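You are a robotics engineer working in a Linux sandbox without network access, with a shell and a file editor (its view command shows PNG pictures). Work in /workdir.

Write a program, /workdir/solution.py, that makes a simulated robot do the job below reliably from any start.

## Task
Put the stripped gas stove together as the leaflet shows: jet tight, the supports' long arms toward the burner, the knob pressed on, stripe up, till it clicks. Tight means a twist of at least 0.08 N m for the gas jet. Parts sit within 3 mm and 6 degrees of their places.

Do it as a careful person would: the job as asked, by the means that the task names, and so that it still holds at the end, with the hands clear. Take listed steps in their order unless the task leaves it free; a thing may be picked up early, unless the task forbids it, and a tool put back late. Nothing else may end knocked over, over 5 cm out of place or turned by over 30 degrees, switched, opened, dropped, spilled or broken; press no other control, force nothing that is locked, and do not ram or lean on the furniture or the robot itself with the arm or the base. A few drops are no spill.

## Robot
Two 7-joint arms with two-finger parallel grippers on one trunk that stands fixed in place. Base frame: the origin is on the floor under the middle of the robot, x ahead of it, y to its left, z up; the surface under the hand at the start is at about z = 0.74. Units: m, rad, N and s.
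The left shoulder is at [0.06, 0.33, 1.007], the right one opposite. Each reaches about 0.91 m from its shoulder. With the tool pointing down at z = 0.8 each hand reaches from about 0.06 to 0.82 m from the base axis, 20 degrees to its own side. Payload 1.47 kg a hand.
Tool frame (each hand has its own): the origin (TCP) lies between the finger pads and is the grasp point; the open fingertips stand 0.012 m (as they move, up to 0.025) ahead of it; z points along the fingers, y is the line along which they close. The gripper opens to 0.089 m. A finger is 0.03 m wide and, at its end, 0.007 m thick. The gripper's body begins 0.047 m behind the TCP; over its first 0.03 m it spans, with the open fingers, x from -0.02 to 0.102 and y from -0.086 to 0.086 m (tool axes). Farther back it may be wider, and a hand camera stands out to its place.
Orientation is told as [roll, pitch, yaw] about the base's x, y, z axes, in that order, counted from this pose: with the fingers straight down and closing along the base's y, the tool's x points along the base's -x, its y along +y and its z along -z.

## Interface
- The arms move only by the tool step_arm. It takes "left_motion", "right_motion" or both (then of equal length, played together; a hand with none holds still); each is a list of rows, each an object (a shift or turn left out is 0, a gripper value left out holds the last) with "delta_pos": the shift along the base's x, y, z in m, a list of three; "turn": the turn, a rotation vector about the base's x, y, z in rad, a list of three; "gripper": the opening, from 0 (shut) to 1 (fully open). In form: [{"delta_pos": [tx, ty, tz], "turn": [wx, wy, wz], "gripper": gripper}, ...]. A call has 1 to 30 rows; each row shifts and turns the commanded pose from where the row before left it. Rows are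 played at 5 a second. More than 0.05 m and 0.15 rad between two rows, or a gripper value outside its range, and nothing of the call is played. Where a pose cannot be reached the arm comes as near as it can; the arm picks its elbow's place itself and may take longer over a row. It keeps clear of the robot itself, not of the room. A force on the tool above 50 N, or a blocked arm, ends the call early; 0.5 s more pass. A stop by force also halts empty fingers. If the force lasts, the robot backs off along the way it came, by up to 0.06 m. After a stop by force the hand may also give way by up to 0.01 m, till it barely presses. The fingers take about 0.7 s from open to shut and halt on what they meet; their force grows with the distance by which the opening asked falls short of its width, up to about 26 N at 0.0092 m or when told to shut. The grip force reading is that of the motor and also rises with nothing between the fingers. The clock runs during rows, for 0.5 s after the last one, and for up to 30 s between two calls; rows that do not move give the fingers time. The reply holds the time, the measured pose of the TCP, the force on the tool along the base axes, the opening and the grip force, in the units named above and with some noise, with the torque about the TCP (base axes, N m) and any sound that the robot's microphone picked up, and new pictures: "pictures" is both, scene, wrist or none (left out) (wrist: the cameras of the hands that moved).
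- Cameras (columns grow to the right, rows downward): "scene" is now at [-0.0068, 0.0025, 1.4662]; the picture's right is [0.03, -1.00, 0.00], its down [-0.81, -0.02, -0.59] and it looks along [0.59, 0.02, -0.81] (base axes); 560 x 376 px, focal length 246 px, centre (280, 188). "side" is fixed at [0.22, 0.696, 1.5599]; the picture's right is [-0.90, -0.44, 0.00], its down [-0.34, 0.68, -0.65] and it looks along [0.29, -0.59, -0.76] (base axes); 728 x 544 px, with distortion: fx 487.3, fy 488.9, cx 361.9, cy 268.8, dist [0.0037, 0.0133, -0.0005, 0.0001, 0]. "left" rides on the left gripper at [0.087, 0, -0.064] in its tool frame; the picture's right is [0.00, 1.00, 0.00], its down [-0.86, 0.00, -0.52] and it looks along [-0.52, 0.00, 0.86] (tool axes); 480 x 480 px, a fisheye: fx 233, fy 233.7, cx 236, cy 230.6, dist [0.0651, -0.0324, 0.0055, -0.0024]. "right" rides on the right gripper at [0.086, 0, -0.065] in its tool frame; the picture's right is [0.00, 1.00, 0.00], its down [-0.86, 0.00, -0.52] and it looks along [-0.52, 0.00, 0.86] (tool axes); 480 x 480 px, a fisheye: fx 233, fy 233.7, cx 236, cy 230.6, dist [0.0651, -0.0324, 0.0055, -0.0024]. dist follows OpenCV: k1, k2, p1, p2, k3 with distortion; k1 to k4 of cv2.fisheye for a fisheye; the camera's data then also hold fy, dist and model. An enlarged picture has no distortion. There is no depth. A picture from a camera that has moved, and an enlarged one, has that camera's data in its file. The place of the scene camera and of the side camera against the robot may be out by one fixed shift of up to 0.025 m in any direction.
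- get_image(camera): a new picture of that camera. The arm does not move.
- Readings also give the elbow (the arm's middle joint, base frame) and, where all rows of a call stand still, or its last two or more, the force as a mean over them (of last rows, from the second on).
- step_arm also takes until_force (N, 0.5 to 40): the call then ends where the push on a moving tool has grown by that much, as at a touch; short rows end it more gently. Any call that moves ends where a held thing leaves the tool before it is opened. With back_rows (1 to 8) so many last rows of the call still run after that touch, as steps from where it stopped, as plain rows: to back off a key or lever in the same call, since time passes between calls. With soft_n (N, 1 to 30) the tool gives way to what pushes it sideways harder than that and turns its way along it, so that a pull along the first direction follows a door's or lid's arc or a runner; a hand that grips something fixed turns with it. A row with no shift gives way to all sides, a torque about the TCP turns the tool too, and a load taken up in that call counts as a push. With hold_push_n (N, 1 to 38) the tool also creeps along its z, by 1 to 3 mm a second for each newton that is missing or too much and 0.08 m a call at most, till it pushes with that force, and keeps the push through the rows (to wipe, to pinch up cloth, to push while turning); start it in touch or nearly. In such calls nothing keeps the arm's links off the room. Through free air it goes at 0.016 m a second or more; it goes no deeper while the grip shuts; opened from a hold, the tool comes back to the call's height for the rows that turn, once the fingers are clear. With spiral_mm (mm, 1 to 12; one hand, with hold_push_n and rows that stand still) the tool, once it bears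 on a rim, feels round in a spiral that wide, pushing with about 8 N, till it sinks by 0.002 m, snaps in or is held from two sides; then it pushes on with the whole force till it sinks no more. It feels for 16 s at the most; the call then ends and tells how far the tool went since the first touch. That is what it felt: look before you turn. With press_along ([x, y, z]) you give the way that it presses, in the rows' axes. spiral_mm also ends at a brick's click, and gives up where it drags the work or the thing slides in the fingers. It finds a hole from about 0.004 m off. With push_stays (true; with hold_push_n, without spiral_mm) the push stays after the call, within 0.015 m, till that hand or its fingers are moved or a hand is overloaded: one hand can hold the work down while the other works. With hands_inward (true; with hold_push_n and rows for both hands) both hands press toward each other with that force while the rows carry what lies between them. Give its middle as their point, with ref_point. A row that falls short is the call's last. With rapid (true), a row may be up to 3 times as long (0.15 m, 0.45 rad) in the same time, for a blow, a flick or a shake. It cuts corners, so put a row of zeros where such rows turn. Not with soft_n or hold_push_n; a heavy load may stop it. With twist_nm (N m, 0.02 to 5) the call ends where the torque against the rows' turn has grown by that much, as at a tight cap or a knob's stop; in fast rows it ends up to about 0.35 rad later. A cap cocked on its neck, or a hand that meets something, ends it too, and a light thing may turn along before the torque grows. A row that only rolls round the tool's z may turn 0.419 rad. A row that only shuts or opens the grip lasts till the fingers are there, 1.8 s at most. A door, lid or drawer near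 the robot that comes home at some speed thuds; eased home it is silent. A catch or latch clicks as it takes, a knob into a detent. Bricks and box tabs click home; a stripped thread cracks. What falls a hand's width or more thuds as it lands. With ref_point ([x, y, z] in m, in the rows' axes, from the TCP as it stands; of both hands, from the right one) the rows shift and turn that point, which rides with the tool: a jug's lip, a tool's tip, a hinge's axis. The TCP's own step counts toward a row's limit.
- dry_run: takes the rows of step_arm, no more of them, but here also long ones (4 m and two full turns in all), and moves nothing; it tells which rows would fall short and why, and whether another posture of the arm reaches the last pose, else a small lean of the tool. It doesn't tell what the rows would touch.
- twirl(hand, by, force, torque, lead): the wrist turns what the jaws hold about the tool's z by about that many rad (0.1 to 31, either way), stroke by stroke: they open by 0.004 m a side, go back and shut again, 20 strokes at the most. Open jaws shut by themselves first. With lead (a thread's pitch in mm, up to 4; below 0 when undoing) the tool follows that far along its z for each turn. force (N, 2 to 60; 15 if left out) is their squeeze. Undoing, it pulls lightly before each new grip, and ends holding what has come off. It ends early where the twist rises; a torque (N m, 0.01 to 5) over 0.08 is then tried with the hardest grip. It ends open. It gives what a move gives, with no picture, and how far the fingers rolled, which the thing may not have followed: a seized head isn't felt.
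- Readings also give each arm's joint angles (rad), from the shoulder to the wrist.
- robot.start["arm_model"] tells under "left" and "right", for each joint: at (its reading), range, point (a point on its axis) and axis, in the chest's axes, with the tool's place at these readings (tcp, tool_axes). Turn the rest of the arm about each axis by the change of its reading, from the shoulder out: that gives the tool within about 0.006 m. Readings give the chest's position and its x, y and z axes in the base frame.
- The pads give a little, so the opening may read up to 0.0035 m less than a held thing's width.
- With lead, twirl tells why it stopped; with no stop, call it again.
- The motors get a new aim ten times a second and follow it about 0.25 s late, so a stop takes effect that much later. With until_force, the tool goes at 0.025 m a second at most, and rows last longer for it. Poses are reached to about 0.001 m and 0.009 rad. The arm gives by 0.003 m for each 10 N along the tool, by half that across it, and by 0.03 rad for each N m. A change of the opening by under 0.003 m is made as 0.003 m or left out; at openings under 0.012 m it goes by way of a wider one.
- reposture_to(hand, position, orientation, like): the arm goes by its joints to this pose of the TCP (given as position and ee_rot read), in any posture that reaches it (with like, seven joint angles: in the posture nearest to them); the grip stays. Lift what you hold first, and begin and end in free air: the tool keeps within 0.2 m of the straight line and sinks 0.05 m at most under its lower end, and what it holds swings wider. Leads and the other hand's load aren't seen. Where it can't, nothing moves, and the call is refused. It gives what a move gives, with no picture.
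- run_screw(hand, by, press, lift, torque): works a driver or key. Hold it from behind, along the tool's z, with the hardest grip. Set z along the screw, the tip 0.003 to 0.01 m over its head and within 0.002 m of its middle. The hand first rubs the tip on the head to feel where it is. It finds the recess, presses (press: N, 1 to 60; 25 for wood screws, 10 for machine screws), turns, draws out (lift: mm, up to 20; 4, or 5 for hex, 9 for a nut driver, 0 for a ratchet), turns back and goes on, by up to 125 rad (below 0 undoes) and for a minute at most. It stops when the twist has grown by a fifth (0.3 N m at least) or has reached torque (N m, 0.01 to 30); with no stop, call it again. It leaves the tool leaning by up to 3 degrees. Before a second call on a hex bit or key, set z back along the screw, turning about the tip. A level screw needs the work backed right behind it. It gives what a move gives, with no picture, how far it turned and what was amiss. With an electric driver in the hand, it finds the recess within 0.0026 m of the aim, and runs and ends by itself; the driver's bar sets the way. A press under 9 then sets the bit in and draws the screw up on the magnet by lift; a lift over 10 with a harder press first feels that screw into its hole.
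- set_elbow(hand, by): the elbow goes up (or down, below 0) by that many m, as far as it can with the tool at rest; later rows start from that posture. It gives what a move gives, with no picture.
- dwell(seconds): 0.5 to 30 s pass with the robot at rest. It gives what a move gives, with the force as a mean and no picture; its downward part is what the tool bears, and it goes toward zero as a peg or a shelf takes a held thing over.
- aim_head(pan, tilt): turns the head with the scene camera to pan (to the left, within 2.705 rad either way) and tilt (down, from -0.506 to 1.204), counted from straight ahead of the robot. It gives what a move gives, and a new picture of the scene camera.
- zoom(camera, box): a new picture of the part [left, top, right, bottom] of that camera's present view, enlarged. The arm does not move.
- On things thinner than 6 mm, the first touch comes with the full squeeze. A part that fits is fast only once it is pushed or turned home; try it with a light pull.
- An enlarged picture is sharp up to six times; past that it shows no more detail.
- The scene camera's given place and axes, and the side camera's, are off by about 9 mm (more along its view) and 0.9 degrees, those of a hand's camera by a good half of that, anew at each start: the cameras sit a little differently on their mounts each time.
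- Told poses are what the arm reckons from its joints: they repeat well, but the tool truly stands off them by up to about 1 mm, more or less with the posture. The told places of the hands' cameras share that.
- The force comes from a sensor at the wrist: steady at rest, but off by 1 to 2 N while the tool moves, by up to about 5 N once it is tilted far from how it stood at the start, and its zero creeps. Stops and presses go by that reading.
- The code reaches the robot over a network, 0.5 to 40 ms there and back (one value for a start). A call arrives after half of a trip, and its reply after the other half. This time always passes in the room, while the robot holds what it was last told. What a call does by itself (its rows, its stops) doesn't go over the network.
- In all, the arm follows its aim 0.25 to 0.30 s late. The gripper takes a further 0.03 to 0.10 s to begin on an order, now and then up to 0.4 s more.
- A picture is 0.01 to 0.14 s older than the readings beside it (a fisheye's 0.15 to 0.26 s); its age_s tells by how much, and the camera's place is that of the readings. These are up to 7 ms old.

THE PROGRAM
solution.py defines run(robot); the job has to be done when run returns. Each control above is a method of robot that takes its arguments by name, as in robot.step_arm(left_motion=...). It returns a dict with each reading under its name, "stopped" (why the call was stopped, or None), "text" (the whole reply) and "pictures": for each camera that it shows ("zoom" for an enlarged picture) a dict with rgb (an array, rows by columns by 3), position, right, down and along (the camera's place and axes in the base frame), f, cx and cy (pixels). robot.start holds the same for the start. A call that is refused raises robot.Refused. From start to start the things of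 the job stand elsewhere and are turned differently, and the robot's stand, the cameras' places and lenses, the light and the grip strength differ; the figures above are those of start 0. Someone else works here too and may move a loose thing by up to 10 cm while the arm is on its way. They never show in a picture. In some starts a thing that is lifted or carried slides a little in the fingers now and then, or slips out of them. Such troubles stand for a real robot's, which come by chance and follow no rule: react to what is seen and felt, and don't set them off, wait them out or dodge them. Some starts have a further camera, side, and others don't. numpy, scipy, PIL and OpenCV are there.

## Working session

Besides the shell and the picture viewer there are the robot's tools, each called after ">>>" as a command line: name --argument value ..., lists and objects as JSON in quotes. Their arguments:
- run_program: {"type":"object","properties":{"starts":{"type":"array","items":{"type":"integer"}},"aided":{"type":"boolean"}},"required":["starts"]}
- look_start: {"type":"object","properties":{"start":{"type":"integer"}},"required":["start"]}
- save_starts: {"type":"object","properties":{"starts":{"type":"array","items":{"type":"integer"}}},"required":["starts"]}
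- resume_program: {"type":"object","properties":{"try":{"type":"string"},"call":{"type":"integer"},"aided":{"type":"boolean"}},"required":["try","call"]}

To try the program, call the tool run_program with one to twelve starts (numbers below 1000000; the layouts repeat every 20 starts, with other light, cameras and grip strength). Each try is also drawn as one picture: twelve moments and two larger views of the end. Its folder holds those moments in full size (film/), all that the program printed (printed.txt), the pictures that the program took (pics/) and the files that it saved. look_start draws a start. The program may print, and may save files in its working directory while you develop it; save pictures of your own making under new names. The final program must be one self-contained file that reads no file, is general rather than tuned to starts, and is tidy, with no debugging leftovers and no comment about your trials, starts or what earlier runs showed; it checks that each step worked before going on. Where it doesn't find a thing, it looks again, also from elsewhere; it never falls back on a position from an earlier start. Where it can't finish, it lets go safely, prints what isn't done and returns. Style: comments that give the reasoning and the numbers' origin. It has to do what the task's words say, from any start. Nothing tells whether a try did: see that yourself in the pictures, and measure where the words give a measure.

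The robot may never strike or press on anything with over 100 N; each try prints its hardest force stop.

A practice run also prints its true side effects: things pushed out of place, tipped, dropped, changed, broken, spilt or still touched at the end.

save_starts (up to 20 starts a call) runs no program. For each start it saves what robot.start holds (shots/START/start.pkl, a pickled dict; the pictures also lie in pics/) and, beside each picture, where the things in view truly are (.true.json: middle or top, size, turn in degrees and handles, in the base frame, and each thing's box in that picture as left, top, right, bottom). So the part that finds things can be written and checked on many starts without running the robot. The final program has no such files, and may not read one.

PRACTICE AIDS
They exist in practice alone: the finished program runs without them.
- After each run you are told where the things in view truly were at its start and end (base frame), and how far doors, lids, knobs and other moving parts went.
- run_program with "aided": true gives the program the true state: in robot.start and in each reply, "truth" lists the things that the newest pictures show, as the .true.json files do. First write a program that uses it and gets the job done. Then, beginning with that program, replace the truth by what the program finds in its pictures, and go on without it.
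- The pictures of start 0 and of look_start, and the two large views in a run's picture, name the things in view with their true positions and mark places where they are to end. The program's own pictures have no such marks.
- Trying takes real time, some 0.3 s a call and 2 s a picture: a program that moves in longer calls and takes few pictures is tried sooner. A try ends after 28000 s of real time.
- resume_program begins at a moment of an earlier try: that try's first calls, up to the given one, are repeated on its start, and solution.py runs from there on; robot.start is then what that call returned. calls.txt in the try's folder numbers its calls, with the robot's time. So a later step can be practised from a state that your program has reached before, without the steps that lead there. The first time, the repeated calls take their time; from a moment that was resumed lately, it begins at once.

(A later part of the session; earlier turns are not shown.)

```bash
cd /workdir; cat src/f_job.py; cat dev/h2.py dev/h.py dev/j2.py dev/inj.py
```

```text
# ---------------------------------------------------------------------------
# The job, in the leaflet's order.
# ---------------------------------------------------------------------------

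class Job(Hands):
    def __init__(self, robot):
        super().__init__(robot)
        self.robot = robot
        # Big things first: their bulk then keeps smaller ones from being seen in them.
        self.stove, _, self.pan, self.cover, self.rack, self.knob, self.crown, self.cup, self.cap, self.igniter, self.jet = (
            self.add(name, kind) for name, kind in (
                ("stove", STOVE), ("leaflet", LEAFLET), ("drip pan", PAN), ("cover", COVER), ("rack", RACK), ("knob", KNOB),
                ("crown", CROWN), ("cup", CUP), ("cap", CAP), ("igniter", IGNITER), ("jet", JET)))
        self.supports = []

    def steps(self):
        stove = self.stove
        return [
            ("finding the parts", self.look_around),
            # The jet rests on the thread's start about 4 mm up, and the knob on its catch 1.5 mm out.
            ("jet", lambda: self.bring(self.jet, Seat(stove, shift(z=30 * MM), 9, sure=0, short=3.8), self.screw)),
            ("igniter", lambda: self.bring(self.igniter, Seat(stove, shift(41 * MM, 0, 22 * MM), 19))),
            ("drip pan", lambda: self.bring(self.pan, Seat(stove, shift(z=53 * MM), 34))),
            ("cup", lambda: self.bring(self.cup, Seat(self.pan, shift(z=-23 * MM), 39))),
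            ("crown", lambda: self.bring(self.crown, Seat(self.cup, shift(z=44.5 * MM), 7))),
            ("cap", lambda: self.bring(self.cap, Seat(self.crown, shift(z=10 * MM), 6))),
            ("supports", self.fit_supports),
            ("cover", lambda: self.bring(self.cover, Seat(stove, shift(153.2 * MM, 0, 70 * MM), 8, mark=self.pan))),
            ("knob", lambda: self.bring(self.knob, Seat(stove, shift(146.8 * MM, -133.5 * MM, 41.3 * MM), 10, sure=0,
                                                        short=1.5, out=-Y, mark=self.cover), self.click))]

    def look_around(self):
        self.wake()
        self.survey()
        for thing in (self.stove, self.rack):
            if thing.pose is None:
                raise Stuck(f"the {thing.name} isn't to be found")
        self.stove.fitted = True
        arm = self.stand_over(self.rack.pose[0, 3] - 0.15, self.rack.pose[1, 3])
        for slot in RACK_SLOTS:  # which way round each support stands in it
            support, pose = Thing("support", SUPPORT), self.rack.pose @ slot
            pose, share = match(SUPPORT, pose, self.pictures(arm, support, pose, 15 * MM), 15 * MM, guises=2)
            support.pose = pose if share > FOUND else None
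            self.supports.append(support)
        self.things += self.supports
        for thing in self.things:
            if thing.pose is None and thing.kind is not LEAFLET:
                self.find(thing)

    def see_stove(self):
        """Look whether the stove still stands where it did, and else where it has been pushed."""
        top = self.pan if self.pan.fitted else self.stove
        arm = self.stand_over(top.pose[0, 3] - 0.1, top.pose[1, 3])
        if not (self.measure(arm, top, 8 * MM) or self.measure(arm, top, 0.11)):
            raise Stuck("the stove isn't to be found")

    def attempt(self, thing, seat, finish=None):
        """Bring the part to its seat and see that it sits there; else look where it is now."""
        try:
            plan = self.plan(thing, thing.pose, seat)
            relay = self.relay(thing, seat) if plan.cost > (1000 if thing.standing else 30) else None
            if not (plan.arm or relay):
                self.pick_up(thing)  # it is then set down in the open
                raise Lost(f"no hand can bring the {thing.name} from there to its place")
            _, arm, _, grasp, way = relay[-1] if relay else plan
            # With the hand turned as it will be at the seat, the camera's small errors there
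            # and at the part cancel; and the part needn't be carried about for a look.
            self.sight(arm, seat, seat.hover() @ way @ grasp)
            if relay:
                self.pass_over(thing, *relay)
            else:
                self.take(thing, plan)
            self.put(arm, seat, way)
            if finish:
                finish(arm, seat)  # this tries the part by touch
            self.let_go(arm)
            if not finish:
                self.check(arm, thing, seat, way)
            thing.fitted = True
            return True
        except Lost as trouble:
            print(f"Looking again: {trouble}.")
            self.clear_hands()
            self.see_stove()
            self.find(thing)
            return False

    def bring(self, thing, seat, finish=None):
        if not any(self.attempt(thing, seat, finish) for _ in range(8)):
            raise Stuck(f"the {thing.name} got lost again and again")

    def fit_supports(self):
        """The slot farthest from the rack comes first, while the nearer ones are free as stepping
        stones. A support that has fallen comes before those that it may lie against."""
        seats = sorted((Seat(self.pan, slot, 13, sure=9) for slot in SLOTS),
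                       key=lambda seat: gap(seat.pose(), self.rack.pose)[0])
        for _ in range(16):
            fallen = [support for support in self.supports if not support.standing]
            support, stops = self.way_to(seats[-1], fallen or self.supports, seats[:-1])
            if all(self.attempt(support, stop) for stop in stops):
                self.supports.remove(support)
                seats.pop()
            if not seats:
                return
        raise Stuck(f"{len(seats)} of them are missing")

    def screw(self, arm, seat):
        """Run the jet down its thread (some 4 turns of 1 mm) and tighten it."""
        hold = arm.load.hold
        arm.load.width = 0.0  # the fingers open between strokes
        arm.grip(hold.opening)
        # 0.13 N m is well over the 0.08 asked for, and about what the pads hold before they slip.
        for torque in [0.13] * 6 + [0.1] * 2:
            # The strokes wander by a millimetre or two, so the open fingers are set back on the stud's axis.
            centred = seat.pose(2 * MM) @ HOLDS[JET][0].grasp(0, 0)
            arm.move(centred @ turn(-Z * wrap(yaw_of(arm.pose) - yaw_of(centred))))
            reply = arm.read(self.robot.twirl(hand=arm.side, by=8, force=20, torque=torque, lead=1.0))
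            arm.aim = arm.pose
            if "torque asked for" in reply["text"]:
                return
        self.let_go(arm)
        raise Lost("the jet doesn't come tight")

    def steady(self, arm):
        """Press the stove down through its cover, in line with the knob: by itself it slides at about 11 N."""
        spots = [self.cover.pose[:3, 3] + self.stove.pose[:3, :3] @ (0, y * MM, 14 * MM) for y in (70, 100)]
        poses = [flat(*spot, yaw) @ turn(Y * tilt) @ DOWN @ shift(z=-tip_lead(0) - 15.5 * MM * abs(math.tan(tilt)))
                 for spot in spots for yaw in np.arange(24) * math.tau / 24 for tilt in (0, 0.2, -0.2, 0.4, -0.4)]
        costs = arm.costs(poses, hand_balls(0), self.around(arm)) + [(angle_between(pose[:3, 2], -Z) / 0.2) ** 2 for pose in poses]
        if costs.min() == np.inf:
            raise Stuck("no hand reaches the stove to steady it")
        arm.grip(0)
        self.travel(arm, poses[costs.argmin()])
        if not arm.press(moved(arm.aim, -Z * 12 * MM), 4):
            raise Lost("the cover wasn't felt")
        any(arm.lean(-30 * Z) < 4 for _ in range(8))

    def click(self, arm, seat):
        """Push the knob straight on till it clicks (at about 17 N), then try it with a light pull."""
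        helper = self.other(arm)
        self.steady(helper)
        arm.heard.clear()
        for push in (10, 14, 18, 22, 25, 28, 30, 30, 30):
            arm.lean(push * seat.inward())
            if arm.heard:
                break
        clicked, home = bool(arm.heard), arm.pose
        any(arm.lean(-4 * seat.inward()) < 2 or gap(arm.pose, home)[0] > 3 * MM for _ in range(8))
        fast = gap(arm.pose, home)[0] < 3 * MM
        any(arm.lean(np.zeros(3)) < 2 for _ in range(4))
        helper.read(arm.reply)
        any(helper.lean(np.zeros(3)) < 4 for _ in range(6))
        helper.move(backed(helper.aim))
        if not (clicked and fast):
            raise Lost("the knob didn't click home")

    def clear_hands(self):
        """Draw the hands back from the work, an empty one first, and set down what they hold."""
        for arm in sorted(self.arms.values(), key=lambda arm: arm.load is not None):
            try:
                arm.rest()
                arm.aim = arm.pose
                if arm.load:
                    self.set_down(arm)
            except Lost as trouble:
                if arm.load:
                    raise
                print(f"On the way back {trouble}.")
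            if arm.room(arm.joints[None], arm.balls(), self.around(arm)).min() < 30 * MM:
                arm.grip(min(OPEN, arm.opening + 12 * MM))
                arm.move(backed(arm.aim))

    def leave(self):
        self.clear_hands()
        for arm in self.arms.values():
            self.park(arm)


def run(robot):
    job = Job(robot)
    steps = job.steps()
    try:
        while steps:
            steps[0][1]()
            steps.pop(0)
        print("The stove is together.")
    except (Stuck, robot.Refused) as trouble:
        print(f"Stopped: {trouble}. Not done: {', '.join(name for name, _ in steps)}.")
    try:
        job.leave()
    except (Stuck, robot.Refused) as trouble:
        print(f"The hands aren't parked: {trouble}.")
# ---- dev: wraps the real job
_run=run
# ---- dev harness: logs, overlays
import pickle,json,time,traceback
np.set_printoptions(suppress=True,linewidth=220,precision=2)
LOG=open('log.txt','w',buffering=1); CNT=[0]; ST={'t':0,'truth':[],'calls':0}
def log(*a): print('[%d %.0f]'%(ST['calls'],ST['t']),*a,file=LOG)
def ps(p): return '(%.1f %.1f %.1f | %.1f %.1f %.1f)'%(*(p[:3,3]*1e3),*np.degrees(Rotation.from_matrix(p[:3,:3]).as_rotvec()))
def kname(shape): return [k for k,v in globals().items() if isinstance(v,Kind) and v.shape is shape][0] if shape is not FINGERS else 'FINGERS'
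class Spy:
    def __init__(s,r): s.r=r; s.start=r.start; s.Refused=r.Refused
    def __getattr__(s,n):
        f=getattr(s.r,n)
        def g(**k):
            r=f(**k); ST['calls']+=1; ST['t']=r.get('time',ST['t'])
            if r.get('truth'): ST['truth']=r['truth']
            if n in('zoom','get_image'): return r
            known=[l for l in r['text'].split('\n') if l and not l.startswith(('left','right','time','chest','head'))]
            if r['stopped'] or known or n in('twirl','reposture_to'): log(n,{a:b for a,b in k.items() if a in('until_force','hold_push_n','by','spiral_mm','hand')},'|',' / '.join(known)[:400])
            return r
        return g
_refine=refine
def refine(shape,pose,views,spread,*a,**k):
    p,sh=_refine(shape,pose,views,spread,*a,**k); n=kname(shape)
    if QUIET[0]: return p,sh
    if n=='FINGERS': log('mount share %.2f'%sh); return p,sh
    CNT[0]+=1; tag='%03d_%s'%(CNT[0],n)
    tr=[t for t in ST['truth'] if TN.get(t['name'])==n]; ts=''
    if tr:
        t=min(tr,key=lambda t:np.linalg.norm(np.array(t['centre'])-p[:3,3])); ts='T %s y%s t%s z%s'%(t['centre'],t['yaw'],t['tilt'],t['foot_top_z'][0])
    log(' fit',tag,'%.2f'%sh,ps(p),'d',(p[:3,3]-pose[:3,3])*1e3,ts)
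    for i,v in enumerate(views):
        im=v.rgb[...,::-1].copy(); e=placed(p,shape.outline(p,v.eye)); e=e[v.shows(e[:,:3])] if len(e) else e
        for q in v.project(e[:,:3]): cv2.circle(im,tuple(int(round(x*16)) for x in q),14,(0,255,0),-1,cv2.LINE_AA,4)
        cv2.imwrite('o_%s_%d.jpg'%(tag,i),im,[1,90])
    pickle.dump((n,pose,p,spread,a,k,[(cv2.imencode('.png',v.rgb)[1],v.camera,v.focal,v.centre+0.5,[(b.pose,b.half,b.corner) for b in v.cover],np.packbits(v.valid)) for v in views],tr),open('f_%s.pkl'%tag,'wb'))
    return p,sh
TN={'stripped gas stove':'STOVE','gas jet':'JET','spark igniter':'IGNITER','drip pan':'PAN','burner cup':'CUP','burner crown':'CROWN','burner cap':'CAP','pan support':'SUPPORT','support rack':'RACK','canister bay cover':'COVER','gas knob':'KNOB','leaflet':'LEAFLET'}
def spy(cls,name,after=None):
    f=getattr(cls,name)
    def g(self,*a,**k):
        r=f(self,*a,**k); after(self,r,*a,**k); return r
    setattr(cls,name,g)
spy(Hands,'see_load',lambda s,r,a:log('  load',ps(a.load.pose)))
spy(Arm,'press',lambda a,r,g,*x,**k:log('  press',r,x,'short',(a.pose[:3,3]-g[:3,3])*1e3,'F',a.force,'M',a.moment))
spy(Arm,'grip',lambda a,r,o:log('  grip %.1f -> %.1f'%(o*1e3,a.opening*1e3),'F',a.force))
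spy(Bench,'go',lambda s,r,a,g,**k:log('travel',a.side,a.pose[:3,3]*1e3,'q',a.joints,'err %.1f'%(gap(a.pose,g)[0]*1e3)))
def packviews(views): return [(cv2.imencode('.png',v.rgb)[1],v.camera,v.focal,v.centre+0.5,[(b.pose,b.half,b.corner) for b in v.cover],np.packbits(v.valid)) for v in views]
_recognise=globals().get('recognise')
QUIET=[False]
def recognise(thing,views,blocks,*a):
    n=kname(thing.kind.shape); CNT[0]+=1; tag='%03d_%s'%(CNT[0],n); t0=time.time()
    tr=[t for t in ST['truth'] if TN.get(t['name'])==n]
    pickle.dump((n,thing.pose,thing.pose,[(b.pose,b.half,b.corner) for b in blocks],a,{},packviews(views),tr),open('x_%s.pkl'%tag,'wb'))
    if _recognise is None: return 0,None
    QUIET[0]=True; sc,p=_recognise(thing,views,blocks,*a); QUIET[0]=False
    log(' examine',tag,'%.2f'%sc,p is not None and ps(p),'%.0fs'%(time.time()-t0),[(t['centre'],t['tilt']) for t in tr])
    return sc,p
def run(robot):
    robot=Spy(robot)
    try: job(robot)
    except Exception: log(traceback.format_exc()); print(traceback.format_exc()[-300:])
def alltruth(robot,B):
    T={}
    for cam in('scene','left','right'):
        for t in robot.get_image(camera=cam).get('truth') or []: T[t['name'],tuple(t['centre'])]=t
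    return list(T.values())
def tshort(t): return '%s%s y%s t%s z%s'%(t['name'],t['centre'],t['yaw'],t['tilt'],t['foot_top_z'])
_clear=Job.clear_hands
def clear(self):
    import sys
    e=sys.exc_info()[1]
    if e is not None: log('!!! TROUBLE',repr(e),[(a.side,a.pose[:3,3]*1e3,a.opening) for a in self.arms.values()])
    _clear(self)
    if e is not None:
        for t in alltruth(self.robot,self):
            if t['name'] in TN or 'board' in t['name'] or 'rest' in t['name']: log('     now',tshort(t))
Job.clear_hands=clear
_att=Job.attempt
def att(self,thing,seat,finish=None):
    log('=====',thing.name)
    pickle.dump((ST['calls'],[(t.name,t.pose,t.score,t.fitted,t in self.supports,t.standing) for t in self.things],{s:a.mount for s,a in self.arms.items()}),open('state_%03d.pkl'%ST['calls'],'wb'))
    r=_att(self,thing,seat,finish)
    if r: log('  result',thing.name,ps(inverse(seat.pose())@thing.pose))
    return r
Job.attempt=att
spy(Hands,'put',lambda s,r,a,seat,way:log('  seated',a.load.thing.name,ps(inverse(seat.pose())@a.pose@a.load.pose)))
spy(Arm,'lean',lambda a,r,p:log('  lean',a.side,p,a.pose[:3,3]*1e3,'F',a.force-a.zero))
spy(Bench,'vantage',lambda s,r,a,g,t:log('  vantage',t.name,None if r is None else (r[:3,3]-g[:3,3])*1e3))
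spy(Job,'look_around',lambda s,r:log('scores',{t.name:round(float(t.score),2) for t in s.things}))
spy(Job,'find',lambda s,r,t:log('found',t.name,t.pose is not None and ps(t.pose),t.score))
spy(Planner,'relay',lambda s,r,t,z:log('  relay',None if r is None else (r[0].arm.side,r[0].hold.width*1e3,round(r[0].cost,1),ps(r[0].grasp),'meet',ps(r[1]),r[2].hold.width*1e3,round(r[2].cost,1))))
def job(robot):
    pickle.dump(robot.start,open('start.pkl','wb'))
    _run(robot)
    for t in alltruth(robot,None):
        if t['name'] in TN: log('END',tshort(t))
# ---- dev: drop parts on the way (start numbers from 1000 on)
import os,re
START=int(re.search(r'start(\d+)',os.getcwd()).group(1)); RNG=np.random.default_rng(START)
PEND={}
if START>=1000:
    sets={1:['jet','cup','support','knob'],2:['igniter','crown','cap','support','cover'],3:['drip pan','support','support','support'],4:['cap','cover','knob'],5:['support']*4}
    for n in sets[START//1000]: PEND[n]=PEND.get(n,0)+1
_play=Arm.play; _put=Hands.put; ARMED=[None]
def put(self,arm,seat,way):
    n=arm.load.thing.name
    if PEND.get(n) and not getattr(arm.load.thing,'dropped',0):
        ARMED[0]=RNG.choice([0,0,0,1]); PEND[n]-=1; arm.load.thing.dropped=1
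    try: return _put(self,arm,seat,way)
    finally: ARMED[0]=None
Hands.put=put
def play(self,poses,opening=None,**o):
    if ARMED[0] is not None and self.load and not o:
        ARMED[0]-=1
        if ARMED[0]<0:
            ARMED[0]=None; cut=int(RNG.integers(1,len(poses)+1)); _play(self,poses[:cut])
            log('DROP',self.load.thing.name,ps(self.pose@self.load.pose))
            self.robot.step_arm(**{self.side+'_motion':[{'gripper':min(1,(self.opening+0.008)/OPEN)}]}); self.grip(0); self.rest()
            poses=poses[cut:]
    return _play(self,poses,opening,**o)
Arm.play=play

if START>=5000:
    _steps=Job.steps
    Job.steps=lambda self:[s for s in _steps(self) if s[0] not in('jet',)+(('cover','knob') if START<6000 else ())]
if START>=1000:
    _att2=Job.attempt
    def att2(self,thing,seat,finish=None):
        thing.n=getattr(thing,'n',0)+1
        if thing.n>4:
            log('GIVE UP',thing.name)
            if thing.kind in(SUPPORT,JET,IGNITER,CAP): return True
            raise Stuck('gave up')
        return _att2(self,thing,seat,finish)
    Job.attempt=att2
```

```bash
cd /workdir; cat dev/tr.sh; head -60 runs/029_start5002/log.txt | cut -c1-220
```

```text
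#!/bin/bash
# lines around the troubles
cut -c1-${W:-190} $1/log.txt | grep -v "travel\|reposture\|     now\|press False\|step_arm\|vantage\|twirl\|  lean" | grep -A${2:-14} "DROP\|TROUBLE"
[1 3] reposture_to {'hand': 'right'} | 
[2 6] reposture_to {'hand': 'left'} | 
[3 6]   grip 88.8 -> 89.0 F [ 0.3 -0.8  0.3]
[7 11] reposture_to {'hand': 'left'} | 
[9 12] travel left [ 360.1  300.  1080.2] q [ 0.14 -1.07  0.01  2.68 -0.08  1.01  0.17] err 0.2
[11 12] mount share 0.98
[12 14]   grip 88.8 -> 89.0 F [ 0.8 -0.6  0.2]
[16 18] reposture_to {'hand': 'left'} | 
[18 19] travel left [ 299.8  500.  1080.2] q [-0.94 -0.97  0.02  2.6   0.45  1.22 -1.02] err 0.3
[20 24] reposture_to {'hand': 'right'} | 
[22 25] travel right [ 359.7 -250.3 1080.1] q [ 0.36 -1.01  0.01  2.65 -0.21  1.02  0.44] err 0.4
[24 25] mount share 0.93
[26 30] reposture_to {'hand': 'right'} | 
[28 32] travel right [ 300.3 -449.9 1079.9] q [-0.74 -1.14  0.    2.67  0.36  1.22 -0.8 ] err 0.3
[30 37] reposture_to {'hand': 'left'} | 
[32 39] travel left [ 500.4  160.2 1080.2] q [ 0.44 -0.37  0.    2.27 -0.3   0.79  0.61] err 0.5
[35 39]  fit 001_COVER 0.36 (325.1 48.5 740.0 | 0.0 0.0 -0.1) d [ 0.12  0.62 -0.  ] T [0.515, -0.051, 0.753] y-90.0 t0 z0.74
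[37 39]  fit 002_COVER 0.37 (720.5 -22.4 740.0 | 0.0 0.0 164.8) d [0.19 0.06 0.  ] T [0.515, -0.051, 0.753] y-90.0 t0 z0.74
[39 39]  fit 003_COVER 0.29 (581.9 71.3 740.0 | 0.0 0.0 89.5) d [-0.16 -0.12  0.02] T [0.515, -0.051, 0.753] y-90.0 t0 z0.74
[40 39]  fit 004_CROWN 0.13 (431.8 -108.1 748.0 | 0.0 0.0 0.0) d [-0.33  0.02 -0.  ] T [0.348, 0.562, 0.756] y-98.0 t0 z0.748
[41 39]  fit 005_CROWN 0.25 (660.0 337.2 748.0 | 0.0 -0.0 -0.0) d [0.13 0.36 0.03] T [0.348, 0.562, 0.756] y-98.0 t0 z0.748
[42 39]  fit 006_CROWN 0.13 (516.1 -108.9 748.0 | 0.0 -0.0 0.0) d [ 0.66 -0.36  0.  ] T [0.348, 0.562, 0.756] y-98.0 t0 z0.748
[43 39]  fit 007_CAP 0.14 (527.3 448.5 740.0 | -0.0 0.0 0.0) d [-0.17 -0.6  -0.01] T [0.284, 0.045, 0.748] y-56.0 t0 z0.74
[44 39]  fit 008_JET 0.21 (391.5 55.0 748.0 | 0.0 0.0 -0.0) d [-0.34  0.1   0.01] T [0.335, 0.478, 0.757] y-98.0 t0 z0.748
[45 39]  fit 009_JET 0.18 (483.6 432.2 748.0 | -0.0 0.0 0.0) d [-0.18 -1.7  -0.01] T [0.335, 0.478, 0.757] y-98.0 t0 z0.748
[46 39]  fit 010_JET 0.26 (418.0 395.6 748.0 | -0.0 0.0 0.0) d [ 0.17 -1.25 -0.01] T [0.335, 0.478, 0.757] y-98.0 t0 z0.748
[48 47] reposture_to {'hand': 'left'} | 
[50 49] travel left [ 330.2  459.6 1079.7] q [-0.68 -1.01  0.01  2.63  0.36  1.12 -0.77] err 0.5
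[53 49]  fit 011_COVER 0.28 (734.9 770.6 740.0 | -0.0 0.0 -0.1) d [0.21 0.3  0.01] T [0.515, -0.051, 0.753] y-90.0 t0 z0.74
[55 49]  fit 012_COVER 0.25 (787.1 676.1 740.0 | 0.0 0.0 107.4) d [ 0.19  0.66 -0.01] T [0.515, -0.051, 0.753] y-90.0 t0 z0.74
[57 49]  fit 013_COVER 0.29 (624.9 810.1 740.1 | -0.0 -0.0 90.7) d [-0.04 -0.97  0.08] T [0.515, -0.051, 0.753] y-90.0 t0 z0.74
[58 49]  fit 014_CROWN 0.67 (348.7 561.4 748.0 | -0.0 0.0 2.0) d [ 0.03  0.17 -0.03] T [0.348, 0.562, 0.756] y-98.0 t0 z0.748
[59 49]  fit 015_CROWN 0.17 (316.8 445.7 748.0 | -0.0 0.0 0.0) d [ 0.56 -0.29 -0.03] T [0.348, 0.562, 0.756] y-98.0 t0 z0.748
[60 49]  fit 016_CROWN 0.24 (358.4 506.9 748.1 | -0.0 -0.0 -0.8) d [ 0.13 -0.08  0.14] T [0.348, 0.562, 0.756] y-98.0 t0 z0.748
[61 49]  fit 017_CAP 0.23 (528.3 463.2 740.0 | -0.0 -0.0 0.0) d [-0.3   0.81 -0.  ] T [0.284, 0.045, 0.748] y-56.0 t0 z0.74
[62 49]  fit 018_CAP 0.00 (621.2 443.4 740.0 | 0.0 0.0 0.0) d [0. 0. 0.] T [0.284, 0.045, 0.748] y-56.0 t0 z0.74
[63 49]  fit 019_CAP 0.14 (574.4 429.8 740.0 | -0.0 0.0 0.0) d [ 0.67  0.29 -0.  ] T [0.284, 0.045, 0.748] y-56.0 t0 z0.74
[64 49]  fit 020_IGNITER 0.00 (198.7 400.3 748.0 | 0.0 0.0 0.0) d [0. 0. 0.] T [0.328, 0.429, 0.78] y-98.0 t0 z0.748
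[65 49]  fit 021_IGNITER 0.23 (543.1 548.3 748.0 | 0.0 -0.0 -0.0) d [-0.37 -0.37  0.  ] T [0.328, 0.429, 0.78] y-98.0 t0 z0.748
[66 49]  fit 022_IGNITER 0.29 (198.8 455.7 748.0 | -0.0 0.0 -0.0) d [-0.12  0.11  0.  ] T [0.328, 0.429, 0.78] y-98.0 t0 z0.748
[67 49]  fit 023_JET 0.42 (486.7 199.2 748.0 | 0.0 -0.0 0.0) d [-0.22 -0.18 -0.  ] T [0.335, 0.478, 0.757] y-98.0 t0 z0.748
[68 49]  fit 024_JET 0.48 (607.9 534.9 748.0 | -0.0 0.0 0.0) d [-0.31 -0.1  -0.02] T [0.335, 0.478, 0.757] y-98.0 t0 z0.748
[69 49]  fit 025_JET 0.93 (336.0 477.3 748.0 | 0.0 -0.0 0.0) d [-0.01 -0.11 -0.01] T [0.335, 0.478, 0.757] y-98.0 t0 z0.748
[72 56] travel left [ 299.5  499.9 1080.1] q [-0.72 -0.99 -0.12  2.61  0.29  1.15 -0.87] err 0.5
[74 60] reposture_to {'hand': 'right'} | 
[76 62] travel right [ 329.9 -170.1 1080.1] q [ 0.76 -0.93  0.01  2.59 -0.39  1.11  0.88] err 0.2
[79 62]  fit 026_STOVE 0.96 (486.7 211.7 740.9 | 0.1 0.1 -90.0) d [-0.33 -0.47  0.93] T [0.481, 0.19, 0.779] y-90.0 t0 z0.74
[81 62]  fit 027_COVER 0.85 (515.8 -49.9 740.0 | 0.0 -0.0 89.7) d [-0.27  0.13  0.01] T [0.515, -0.051, 0.753] y-90.0 t0 z0.74
[83 62]  fit 028_COVER 0.18 (312.4 37.5 740.0 | 0.0 0.0 176.2) d [0.11 0.13 0.  ] T [0.515, -0.051, 0.753] y-90.0 t0 z0.74
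[84 62]  fit 029_RACK 0.80 (482.4 -159.2 740.2 | 0.0 0.0 86.8) d [-0.22  0.    0.19] T [0.482, -0.16, 0.751] y-93.0 t0 z0.74
[85 62]  fit 030_KNOB 0.62 (320.8 -157.3 768.1 | 0.0 -0.0 -63.8) d [ 0.15 -0.3   0.15] T [0.307, -0.164, 0.768] y-64.0 t90 z0.749
[86 62]  fit 031_KNOB 0.63 (320.7 -157.4 768.1 | 0.0 -0.0 -63.8) d [ 0.18 -0.19  0.14] T [0.307, -0.164, 0.768] y-64.0 t90 z0.749
[87 62]  fit 032_CUP 0.86 (622.7 -290.4 739.9 | 0.0 -0.0 -0.0) d [ 0.05  0.04 -0.1 ] T [0.622, -0.291, 0.766] y-5.0 t0 z0.74
[90 71] travel right [ 560.2 -149.9 1080.2] q [ 0.66 -0.18 -0.23  2.08 -0.35  0.78  0.61] err 0.3
[92 71]  fit 033_LEAFLET 0.77 (718.4 128.7 740.1 | 0.0 0.0 -93.5) d [-0.64  0.57  0.05] 
[94 77] reposture_to {'hand': 'right'} | 
[96 79] travel right [ 300.5 -449.4 1079.9] q [-0.74 -1.13  0.    2.67  0.37  1.23 -0.8 ] err 0.8
[99 82] travel left [ 220.3  380.1 1080.2] q [-0.75 -1.58 -0.04  2.74  0.31  1.58 -0.69] err 0.4
[102 82]  fit 034_PAN 0.11 (142.8 193.0 740.1 | -0.0 0.0 -154.0) d [1.12 0.15 0.06] T [0.614, 0.499, 0.754] y85.0 t0 z0.74
[104 82]  fit 035_PAN 0.03 (72.0 -29.6 740.0 | 0.0 0.0 -82.4) d [-2.08  0.84 -0.02] T [0.614, 0.499, 0.754] y85.0 t0 z0.74
```

```bash
cd /workdir; for s in 5005 5008; do echo "#### $s"; grep -E "=====|TROUBLE|DROP|found|relay|GIVE|result|seated|END" runs/029_start$s/log.txt | cut -c1-230 | awk '/===== support/{f=1} f' ; done
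```

```text
#### 5005
[278 330] ===== support
[301 366] DROP support (423.8 276.3 853.6 | -0.5 -0.3 135.2)
[303 368] !!! TROUBLE Lost('the support slipped from the fingers') [('left', array([425.7, 273.6, 906.5]), 0.0), ('right', array([ 299.9, -449.7, 1079.9]), 0.0888)]
[330 395] found support (423.2 276.3 797.3 | -0.7 0.6 134.5) 0.0
[330 395] ===== support
[356 452]   seated support (-0.1 -0.3 0.6 | 0.1 0.1 -0.1)
[366 459]   result support (0.4 -0.4 -0.0 | 0.0 -0.0 -0.2)
[366 459] ===== support
[394 506] DROP support (634.1 59.9 864.0 | 2.7 10.1 -27.5)
[396 508] !!! TROUBLE Lost('the support slipped from the fingers') [('left', array([ 300.2,  500.5, 1080.1]), 0.0181), ('right', array([634.4,  59.4, 915.3]), 0.0)]
[426 539] found support (704.6 84.7 741.0 | 19.4 -117.1 -116.9) 0.0
[426 539] ===== support
[426 539]   relay ('left', 25.6, np.float64(12.0), '(0.0 23.1 -4.0 | 69.3 69.3 -69.3)', 'meet', '(537.1 -99.1 802.1 | 68.9 -19.3 -15.0)', 3.8, np.float64(4.1))
[452 617] !!! TROUBLE Lost('the support slipped from the fingers') [('left', array([705.1,  81.9, 794.2]), 0.0), ('right', array([ 300. , -449.9, 1080.3]), 0.0119)]
[476 638] found support (703.6 82.5 742.2 | 21.9 -120.6 -117.6) 0.0
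[476 638] ===== support
[476 638]   relay None
[476 638] !!! TROUBLE Lost('no hand can bring the support from there to its place') [('left', array([ 660. ,  115.1, 1080.2]), 0.0119), ('right', array([ 300. , -449.9, 1080.3]), 0.0119)]
[498 687] found support (703.6 82.5 741.6 | 17.7 -117.8 -117.4) 0.0
[498 687] ===== support
[498 687]   relay ('left', 25.6, np.float64(11.5), '(0.0 22.9 -4.0 | 69.3 -69.3 69.3)', 'meet', '(510.7 -102.3 790.1 | 40.6 18.2 46.0)', 3.8, np.float64(4.1))
[523 762] !!! TROUBLE Lost("the fingers didn't close on the support") [('left', array([704.2,  84.7, 776.6]), 0.0), ('right', array([ 300.4, -450.5, 1079.7]), 0.0119)]
[547 786] found support (703.3 82.7 741.2 | 18.8 -118.6 -117.5) 0.0
[547 786] GIVE UP support
[547 786] ===== support
[574 850] DROP support (599.8 -163.3 845.5 | -0.1 0.2 -107.0)
[576 852] !!! TROUBLE Lost('the support slipped from the fingers') [('left', array([ 300.1,  499.4, 1080.2]), 0.0119), ('right', array([ 600.5, -163.4,  899. ]), 0.0)]
[611 896] found support (669.5 -208.3 809.4 | -117.0 -101.9 -68.7) 0.0
[611 896] ===== support
[611 896]   relay ('right', 3.8, np.float64(9.1), '(41.8 -0.0 37.0 | -23.5 0.0 178.5)', 'meet', '(520.8 -148.2 930.5 | -84.1 -13.7 -32.7)', 3.8, np.float64(0.8))
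[673 1029]   seated support (-0.0 0.5 5.5 | -0.3 0.0 -0.3)
[688 1040] !!! TROUBLE Lost("the support doesn't sit in its place") [('left', array([ 438.4,  161.6, 1001.6]), 0.0181), ('right', array([ 299.9, -449.8, 1080.1]), 0.0119)]
[713 1067] found support (403.2 129.0 810.8 | -132.2 -53.5 -68.3) 0.0
[713 1067] ===== support
[713 1067]   relay None
[713 1067] !!! TROUBLE Lost('no hand can bring the support from there to its place') [('left', array([ 407.7,  153.3, 1080.4]), 0.0181), ('right', array([ 300. , -450. , 1080.1]), 0.0119)]
[737 1111] found support (425.4 150.1 857.2 | -165.1 -69.0 -0.7) 0.0
[737 1111] ===== support
[737 1111]   relay ('right', 3.8, np.float64(0.7), '(0.0 0.0 -6.6 | 0.0 -0.0 0.0)', 'meet', '(387.1 122.7 930.0 | -90.0 0.0 -0.0)', 3.8, np.float64(0.0))
[792 1233]   seated support (-0.3 0.3 0.4 | 0.1 -0.2 -0.1)
[802 1241]   result support (0.3 0.5 0.2 | 0.0 -0.0 -0.2)
[802 1241] ===== support
[821 1268] !!! TROUBLE Lost('the support has moved') [('left', array([ 299.8,  499.9, 1080. ]), 0.0181), ('right', array([ 679.6, -195.9,  870.2]), 0.0181)]
[893 1407] found support (946.2 -246.6 743.2 | 83.9 -112.5 80.2) 0.0
[893 1407] ===== support
[893 1407]   relay None
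[893 1407] !!! TROUBLE Lost('no hand can bring the support from there to its place') [('left', array([ 300.3,  499.8, 1080.1]), 0.0181), ('right', array([ 660.3, -188.3, 1079.5]), 0.0181)]
[938 1503] found support (933.8 -422.6 759.5 | -102.0 125.1 -71.1) 0.0
[938 1503] ===== support
[938 1503]   relay None
[938 1503] !!! TROUBLE Lost('no hand can bring the support from there to its place') [('left', array([ 300.1,  500. , 1080.1]), 0.0181), ('right', array([ 660., -393., 1080.]), 0.0181)]
[971 1564] found support (962.1 -458.1 723.0 | 6.1 -53.4 -94.3) 0.0
[971 1564] ===== support
[971 1564]   relay None
[971 1564] !!! TROUBLE Lost('no hand can bring the support from there to its place') [('left', array([ 299.8,  500.2, 1080.3]), 0.0181), ('right', array([ 660.5, -431.2, 1080.3]), 0.0181)]
[1001 1624] found support (959.7 -443.7 725.3 | 0.1 -59.0 95.2) 0.0
[1001 1624] GIVE UP support
[1009 1654] END stripped gas stove[0.481, 0.19, 0.779] y-90.0 t0 z[0.74, 0.818]
[1009 1654] END spark igniter[0.487, 0.17, 0.794] y-130.0 t0 z[0.762, 0.827]
[1009 1654] END drip pan[0.486, 0.211, 0.807] y-90.0 t0 z[0.793, 0.82]
[1009 1654] END burner cup[0.487, 0.211, 0.795] y152.0 t0 z[0.77, 0.821]
[1009 1654] END burner crown[0.487, 0.211, 0.823] y-150.0 t0 z[0.815, 0.831]
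[1009 1654] END burner cap[0.487, 0.211, 0.833] y131.0 t0 z[0.825, 0.842]
[1009 1654] END canister bay cover[0.517, -0.048, 0.753] y-94.0 t0 z[0.74, 0.766]
[1009 1654] END pan support[0.427, 0.271, 0.823] y135.0 t0 z[0.796, 0.851]
[1009 1654] END pan support[0.537, -0.196, 0.747] y-39.0 t101 z[0.739, 0.755]
[1009 1654] END pan support[0.701, 0.109, 0.742] y-162.0 t90 z[0.74, 0.744]
[1009 1654] END pan support[0.427, 0.152, 0.823] y-135.0 t0 z[0.796, 0.851]
[1009 1654] END gas jet[0.319, 0.471, 0.757] y-88.0 t0 z[0.748, 0.766]
[1009 1654] END gas knob[0.438, -0.153, 0.768] y-76.0 t90 z[0.749, 0.788]
#### 5008
[287 375] ===== support
[293 387] !!! TROUBLE Lost('the drip pan has moved') [('left', array([ 299.9,  500. , 1080.1]), 0.0696), ('right', array([470.4, 190.5, 883.7]), 0.0708)]
[329 436] found support (521.1 -209.7 746.6 | -1.2 1.9 -99.5) 0.0
[329 436] ===== support
[351 496] DROP support (528.7 34.5 887.7 | 0.2 -0.6 -169.2)
[353 498] !!! TROUBLE Lost('the support slipped from the fingers') [('left', array([ 300.3,  500. , 1079.9]), 0.0696), ('right', array([528.4,  35.1, 940.6]), 0.0)]
[400 577] found support (508.1 34.3 756.5 | 13.4 -117.5 127.9) 0.0
[400 577] ===== support
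[400 577]   relay None
[400 577] !!! TROUBLE Lost('no hand can bring the support from there to its place') [('left', array([ 299.9,  500. , 1079.7]), 0.0696), ('right', array([ 515.6,  -91. , 1080. ]), 0.012)]
[446 687] found support (586.8 -201.8 828.0 | -103.9 135.4 -56.0) 0.0
[446 687] ===== support
[446 687]   relay ('right', 3.8, np.float64(2.3), '(-0.0 0.0 -6.6 | 0.0 -0.0 180.0)', 'meet', '(513.9 -147.3 926.5 | -29.6 110.4 110.4)', 3.8, np.float64(0.0))
[470 750] !!! TROUBLE Lost('the support has moved') [('left', array([ 300.2,  500. , 1079.8]), 0.0696), ('right', array([ 558.9, -166.1,  890.1]), 0.012)]
[503 793] found support (612.7 -215.7 760.5 | 15.8 -9.8 -98.0) 0.0
[503 793] GIVE UP support
[503 793] ===== support
[527 855] DROP support (647.1 -202.0 845.0 | 0.5 1.3 -90.7)
[529 857] !!! TROUBLE Lost('the support slipped from the fingers') [('left', array([ 300.2,  500. , 1080.4]), 0.0696), ('right', array([ 647.6, -198.7,  898. ]), 0.0)]
[577 937] found support (560.9 -221.0 835.5 | -127.0 -109.0 -19.8) 0.0
[577 937] ===== support
[577 937]   relay ('right', 3.8, np.float64(1.2), '(-0.0 0.0 -6.6 | 0.0 -0.0 180.0)', 'meet', '(513.9 -277.3 926.5 | -29.6 110.4 110.4)', 3.8, np.float64(0.1))
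[620 1034] !!! TROUBLE Lost('the support has moved') [('left', array([ 513.2, -154.7,  926.4]), 0.0181), ('right', array([ 514.1, -284.3,  926.6]), 0.0)]
[667 1109] found support (563.8 -197.7 839.7 | 133.2 113.3 -6.2) 0.0
[667 1109] ===== support
[667 1109]   relay ('right', 3.8, np.float64(0.8), '(0.0 0.0 -6.6 | 0.0 -0.0 0.0)', 'meet', '(516.5 -147.3 923.9 | -52.4 90.7 90.7)', 3.8, np.float64(0.1))
[710 1207] !!! TROUBLE Lost('the support has moved') [('left', array([515.9, -25.4, 924.2]), 0.0181), ('right', array([ 516.1, -154.3,  924.1]), 0.0)]
[758 1286] found support (560.4 -211.1 840.8 | 114.2 -134.8 9.9) 0.0
[758 1286] ===== support
[758 1286]   relay ('right', 3.8, np.float64(0.9), '(-0.0 0.0 -6.6 | 0.0 -0.0 180.0)', 'meet', '(513.9 -147.3 926.5 | -29.6 110.4 110.4)', 3.8, np.float64(0.1))
[799 1376] !!! TROUBLE Lost('the support has moved') [('left', array([512.6, -23.6, 925.9]), 0.0181), ('right', array([ 514. , -153.1,  926.5]), 0.0)]
[845 1448] found support (558.2 -217.1 840.4 | -113.1 132.6 -14.9) 0.0
[845 1448] GIVE UP support
[845 1448] ===== support
[868 1502] DROP support (455.7 63.4 844.9 | -0.6 -0.3 -130.4)
[870 1504] !!! TROUBLE Lost('the support slipped from the fingers') [('left', array([ 300.2,  499.8, 1080.3]), 0.0181), ('right', array([456.2,  64.1, 897.1]), 0.0)]
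[900 1536] found support (444.6 76.2 798.5 | 21.5 118.7 118.3) 0.0
[900 1536] ===== support
[900 1536]   relay ('left', 77.7, np.float64(13.7), '(-7.0 15.0 46.0 | 69.3 69.3 -69.3)', 'meet', '(387.1 -93.8 802.3 | 73.6 -0.0 0.0)', 3.8, np.float64(0.0))
[925 1607] !!! TROUBLE Lost("the fingers didn't close on the support") [('left', array([478.5, 114.1, 825.4]), 0.012), ('right', array([ 300.5, -449.4, 1080. ]), 0.012)]
[951 1633] found support (439.8 76.0 797.8 | 18.4 119.9 121.9) 0.0
[951 1633] ===== support
[951 1633]   relay ('right', 77.7, np.float64(14.4), '(-7.0 15.1 46.0 | 69.3 -69.3 69.3)', 'meet', '(369.8 147.6 833.8 | 6.4 20.7 144.4)', 3.8, np.float64(0.0))
[972 1695] !!! TROUBLE Lost("the fingers didn't close on the support") [('left', array([ 300.1,  500.1, 1079.8]), 0.0237), ('right', array([473.2, 113.4, 825.6]), 0.0136)]
[1003 1730] found support (433.8 77.0 797.5 | 19.7 118.5 120.7) 0.0
[1003 1730] ===== support
[1003 1730]   relay ('left', 77.7, np.float64(28.8), '(-7.0 15.0 46.0 | 69.3 69.3 -69.3)', 'meet', '(403.9 7.0 846.8 | 33.7 -40.3 -20.2)', 3.8, np.float64(0.1))
[1028 1799] !!! TROUBLE Lost("the fingers didn't close on the support") [('left', array([469.2, 117.2, 825.6]), 0.0116), ('right', array([ 300.2, -450. , 1079.6]), 0.0256)]
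[1054 1824] found support (429.8 77.0 797.6 | 18.8 119.2 121.1) 0.0
[1054 1824] GIVE UP support
[1054 1824] ===== support
[1073 1874] !!! TROUBLE Lost('the support has moved') [('left', array([ 566.4, -208.2,  797.4]), 0.0176), ('right', array([ 300.1, -450. , 1079.7]), 0.0256)]
[1157 2056] found support (643.6 -174.8 746.5 | -31.4 -31.1 -86.3) 0.0
[1166 2087] END stripped gas stove[0.467, 0.142, 0.779] y-92.0 t0 z[0.74, 0.818]
[1166 2087] END spark igniter[0.473, 0.122, 0.795] y-135.0 t1 z[0.762, 0.827]
[1166 2087] END drip pan[0.472, 0.161, 0.807] y-92.0 t0 z[0.793, 0.82]
[1166 2087] END burner cup[0.475, 0.162, 0.795] y17.0 t0 z[0.77, 0.821]
[1166 2087] END burner crown[0.476, 0.162, 0.823] y-137.0 t0 z[0.815, 0.831]
[1166 2087] END burner cap[0.477, 0.162, 0.833] y-143.0 t0 z[0.825, 0.842]
[1166 2087] END canister bay cover[0.521, -0.107, 0.753] y-90.0 t0 z[0.74, 0.766]
[1166 2087] END pan support[0.503, 0.007, 0.756] y179.0 t90 z[0.754, 0.758]
[1166 2087] END pan support[0.567, -0.214, 0.775] y-98.0 t0 z[0.748, 0.803]
[1166 2087] END pan support[0.444, 0.102, 0.798] y165.0 t90 z[0.796, 0.8]
[1166 2087] END pan support[0.645, -0.153, 0.764] y-90.0 t40 z[0.718, 0.81]
[1166 2087] END gas jet[0.331, 0.445, 0.757] y-88.0 t0 z[0.748, 0.766]
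[1166 2087] END gas knob[0.309, -0.116, 0.768] y-86.0 t90 z[0.749, 0.788]
```

```bash
cd /workdir; for d in runs/0*; do if [ -f $d/log.txt ]; then n=$(grep -c "=====" $d/log.txt); if [ $n -gt 0 ]; then echo "## $(basename $d) attempts=$n"; grep -E "DROP|slipped from|left the tool" $d/log.txt | cut -c1-200 | awk '/DROP/{skip=1; next} {if(skip){skip=0} else print}' ; fi; fi; done | head -120
```

```text
## 010_start108 attempts=1
## 011_start108 attempts=1
## 012_start108 attempts=12
## 021_start120 attempts=3
## 021_start121 attempts=3
[218 358] step_arm {} | heard: thud / stopped in row 4 (left hand): the held thing left the tool; the commanded pose is now the measured one
## 021_start122 attempts=2
## 021_start123 attempts=4
[164 280] step_arm {} | stopped in row 3 (left hand): the held thing left the tool; the commanded pose is now the measured one
[164 280] !!! TROUBLE Lost('the drip pan slipped from the fingers') [('left', array([590.1, 460.2, 837. ]), 0.0), ('right', array([ 299.9, -449.6, 1080.1]), 0.0888)]
## 022_start124 attempts=11
[380 572] step_arm {} | stopped in row 3 (right hand): the held thing left the tool; the commanded pose is now the measured one
[380 572] !!! TROUBLE Lost('the support slipped from the fingers') [('left', array([ 300.2,  500.2, 1080. ]), 0.018), ('right', array([ 768. , -224.8,  869.7]), 0.0)]
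## 022_start125 attempts=13
[625 886] step_arm {} | stopped in row 7 (left hand): the held thing left the tool; the commanded pose is now the measured one
[625 886] !!! TROUBLE Lost('the knob slipped from the fingers') [('left', array([395.2, -15.9, 918.8]), 0.0), ('right', array([ 300.3, -449.4, 1079.6]), 0.0179)]
## 022_start126 attempts=19
[162 280] step_arm {} | stopped in row 5 (left hand): the held thing left the tool; the commanded pose is now the measured one
[162 280] !!! TROUBLE Lost('the drip pan slipped from the fingers') [('left', array([585. , 511.5, 898.8]), 0.0076), ('right', array([ 300.3, -450. , 1080. ]), 0.0888)]
[299 453] step_arm {} | stopped in row 6 (left hand): the held thing left the tool; the commanded pose is now the measured one
[299 453] !!! TROUBLE Lost('the cap slipped from the fingers') [('left', array([ 483.3, -212. ,  903.3]), 0.0), ('right', array([ 299.9, -450.1, 1080.2]), 0.0679)]
[576 807] step_arm {} | stopped in row 3 (left hand): the held thing left the tool; the commanded pose is now the measured one
[576 807] !!! TROUBLE Lost('the cover slipped from the fingers') [('left', array([482. ,  27.8, 843.7]), 0.0348), ('right', array([ 300.1, -450. , 1080.4]), 0.0888)]
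## 022_start127 attempts=12
## 022_start128 attempts=14
[660 922] step_arm {} | stopped in row 3 (right hand): the held thing left the tool; the commanded pose is now the measured one
[660 922] !!! TROUBLE Lost('the support slipped from the fingers') [('left', array([ 300.2,  500.4, 1080.2]), 0.0888), ('right', array([ 562.5, -224.9,  870.9]), 0.0)]
[844 1135] step_arm {} | stopped in row 3 (right hand): the held thing left the tool; the commanded pose is now the measured one
[844 1135] !!! TROUBLE Lost('the support slipped from the fingers') [('left', array([ 299.8,  500. , 1080. ]), 0.0888), ('right', array([ 602.3, -228.5,  870.9]), 0.0)]
## 022_start129 attempts=17
## 022_start140 attempts=13
## 022_start141 attempts=14
## 025_start200 attempts=12
## 027_start211 attempts=19
## 028_start1010 attempts=6
## 028_start12 attempts=13
## 028_start13 attempts=12
## 028_start2011 attempts=11
## 029_start1018 attempts=10
## 029_start5002 attempts=6
## 029_start5005 attempts=19
[452 617] step_arm {'until_force': 15} | stopped in row 8 (left hand): the held thing left the tool; the commanded pose is now the measured one
[452 617] !!! TROUBLE Lost('the support slipped from the fingers') [('left', array([705.1,  81.9, 794.2]), 0.0), ('right', array([ 300. , -449.9, 1080.3]), 0.0119)]
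## 029_start5008 attempts=18
[924 1606] step_arm {} | stops so far: 1 / stopped in row 1 (left hand): the held thing left the tool; the commanded pose is now the measured one
[1027 1798] step_arm {} | stops so far: 1 / stopped in row 1 (left hand): the held thing left the tool; the commanded pose is now the measured one
## 029_start5009 attempts=20
[256 318] step_arm {'until_force': 15} | stopped in row 8 (left hand): the held thing left the tool; the commanded pose is now the measured one
[256 318] !!! TROUBLE Lost('the cap slipped from the fingers') [('left', array([ 479.8, -201. ,  797.7]), 0.0), ('right', array([ 299.7, -450.2, 1080. ]), 0.0888)]
[452 638] step_arm {} | heard: thud / stopped in row 12 (left hand): the held thing left the tool; the commanded pose is now the measured one
[452 638] !!! TROUBLE Lost('the support slipped from the fingers') [('left', array([574. ,  51.1, 926.5]), 0.0), ('right', array([ 300. , -449.9, 1080.7]), 0.0339)]
[534 804] step_arm {} | heard: thud / stopped in row 22 (right hand): the held thing left the tool; the commanded pose is now the measured one
[534 804] !!! TROUBLE Lost('the support slipped from the fingers') [('left', array([ 299.8,  499.6, 1080.3]), 0.012), ('right', array([ 517.9, -128.8,  862.4]), 0.0)]
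[1557 2957] step_arm {} | heard: thud / stopped in row 10 (right hand): the held thing left the tool; the commanded pose is now the measured one
[1557 2957] !!! TROUBLE Lost('the support slipped from the fingers') [('left', array([ 299.9,  500. , 1080.1]), 0.018), ('right', array([765.9, -97.5, 899.5]), 0.0)]
## 029_start5016 attempts=15
```

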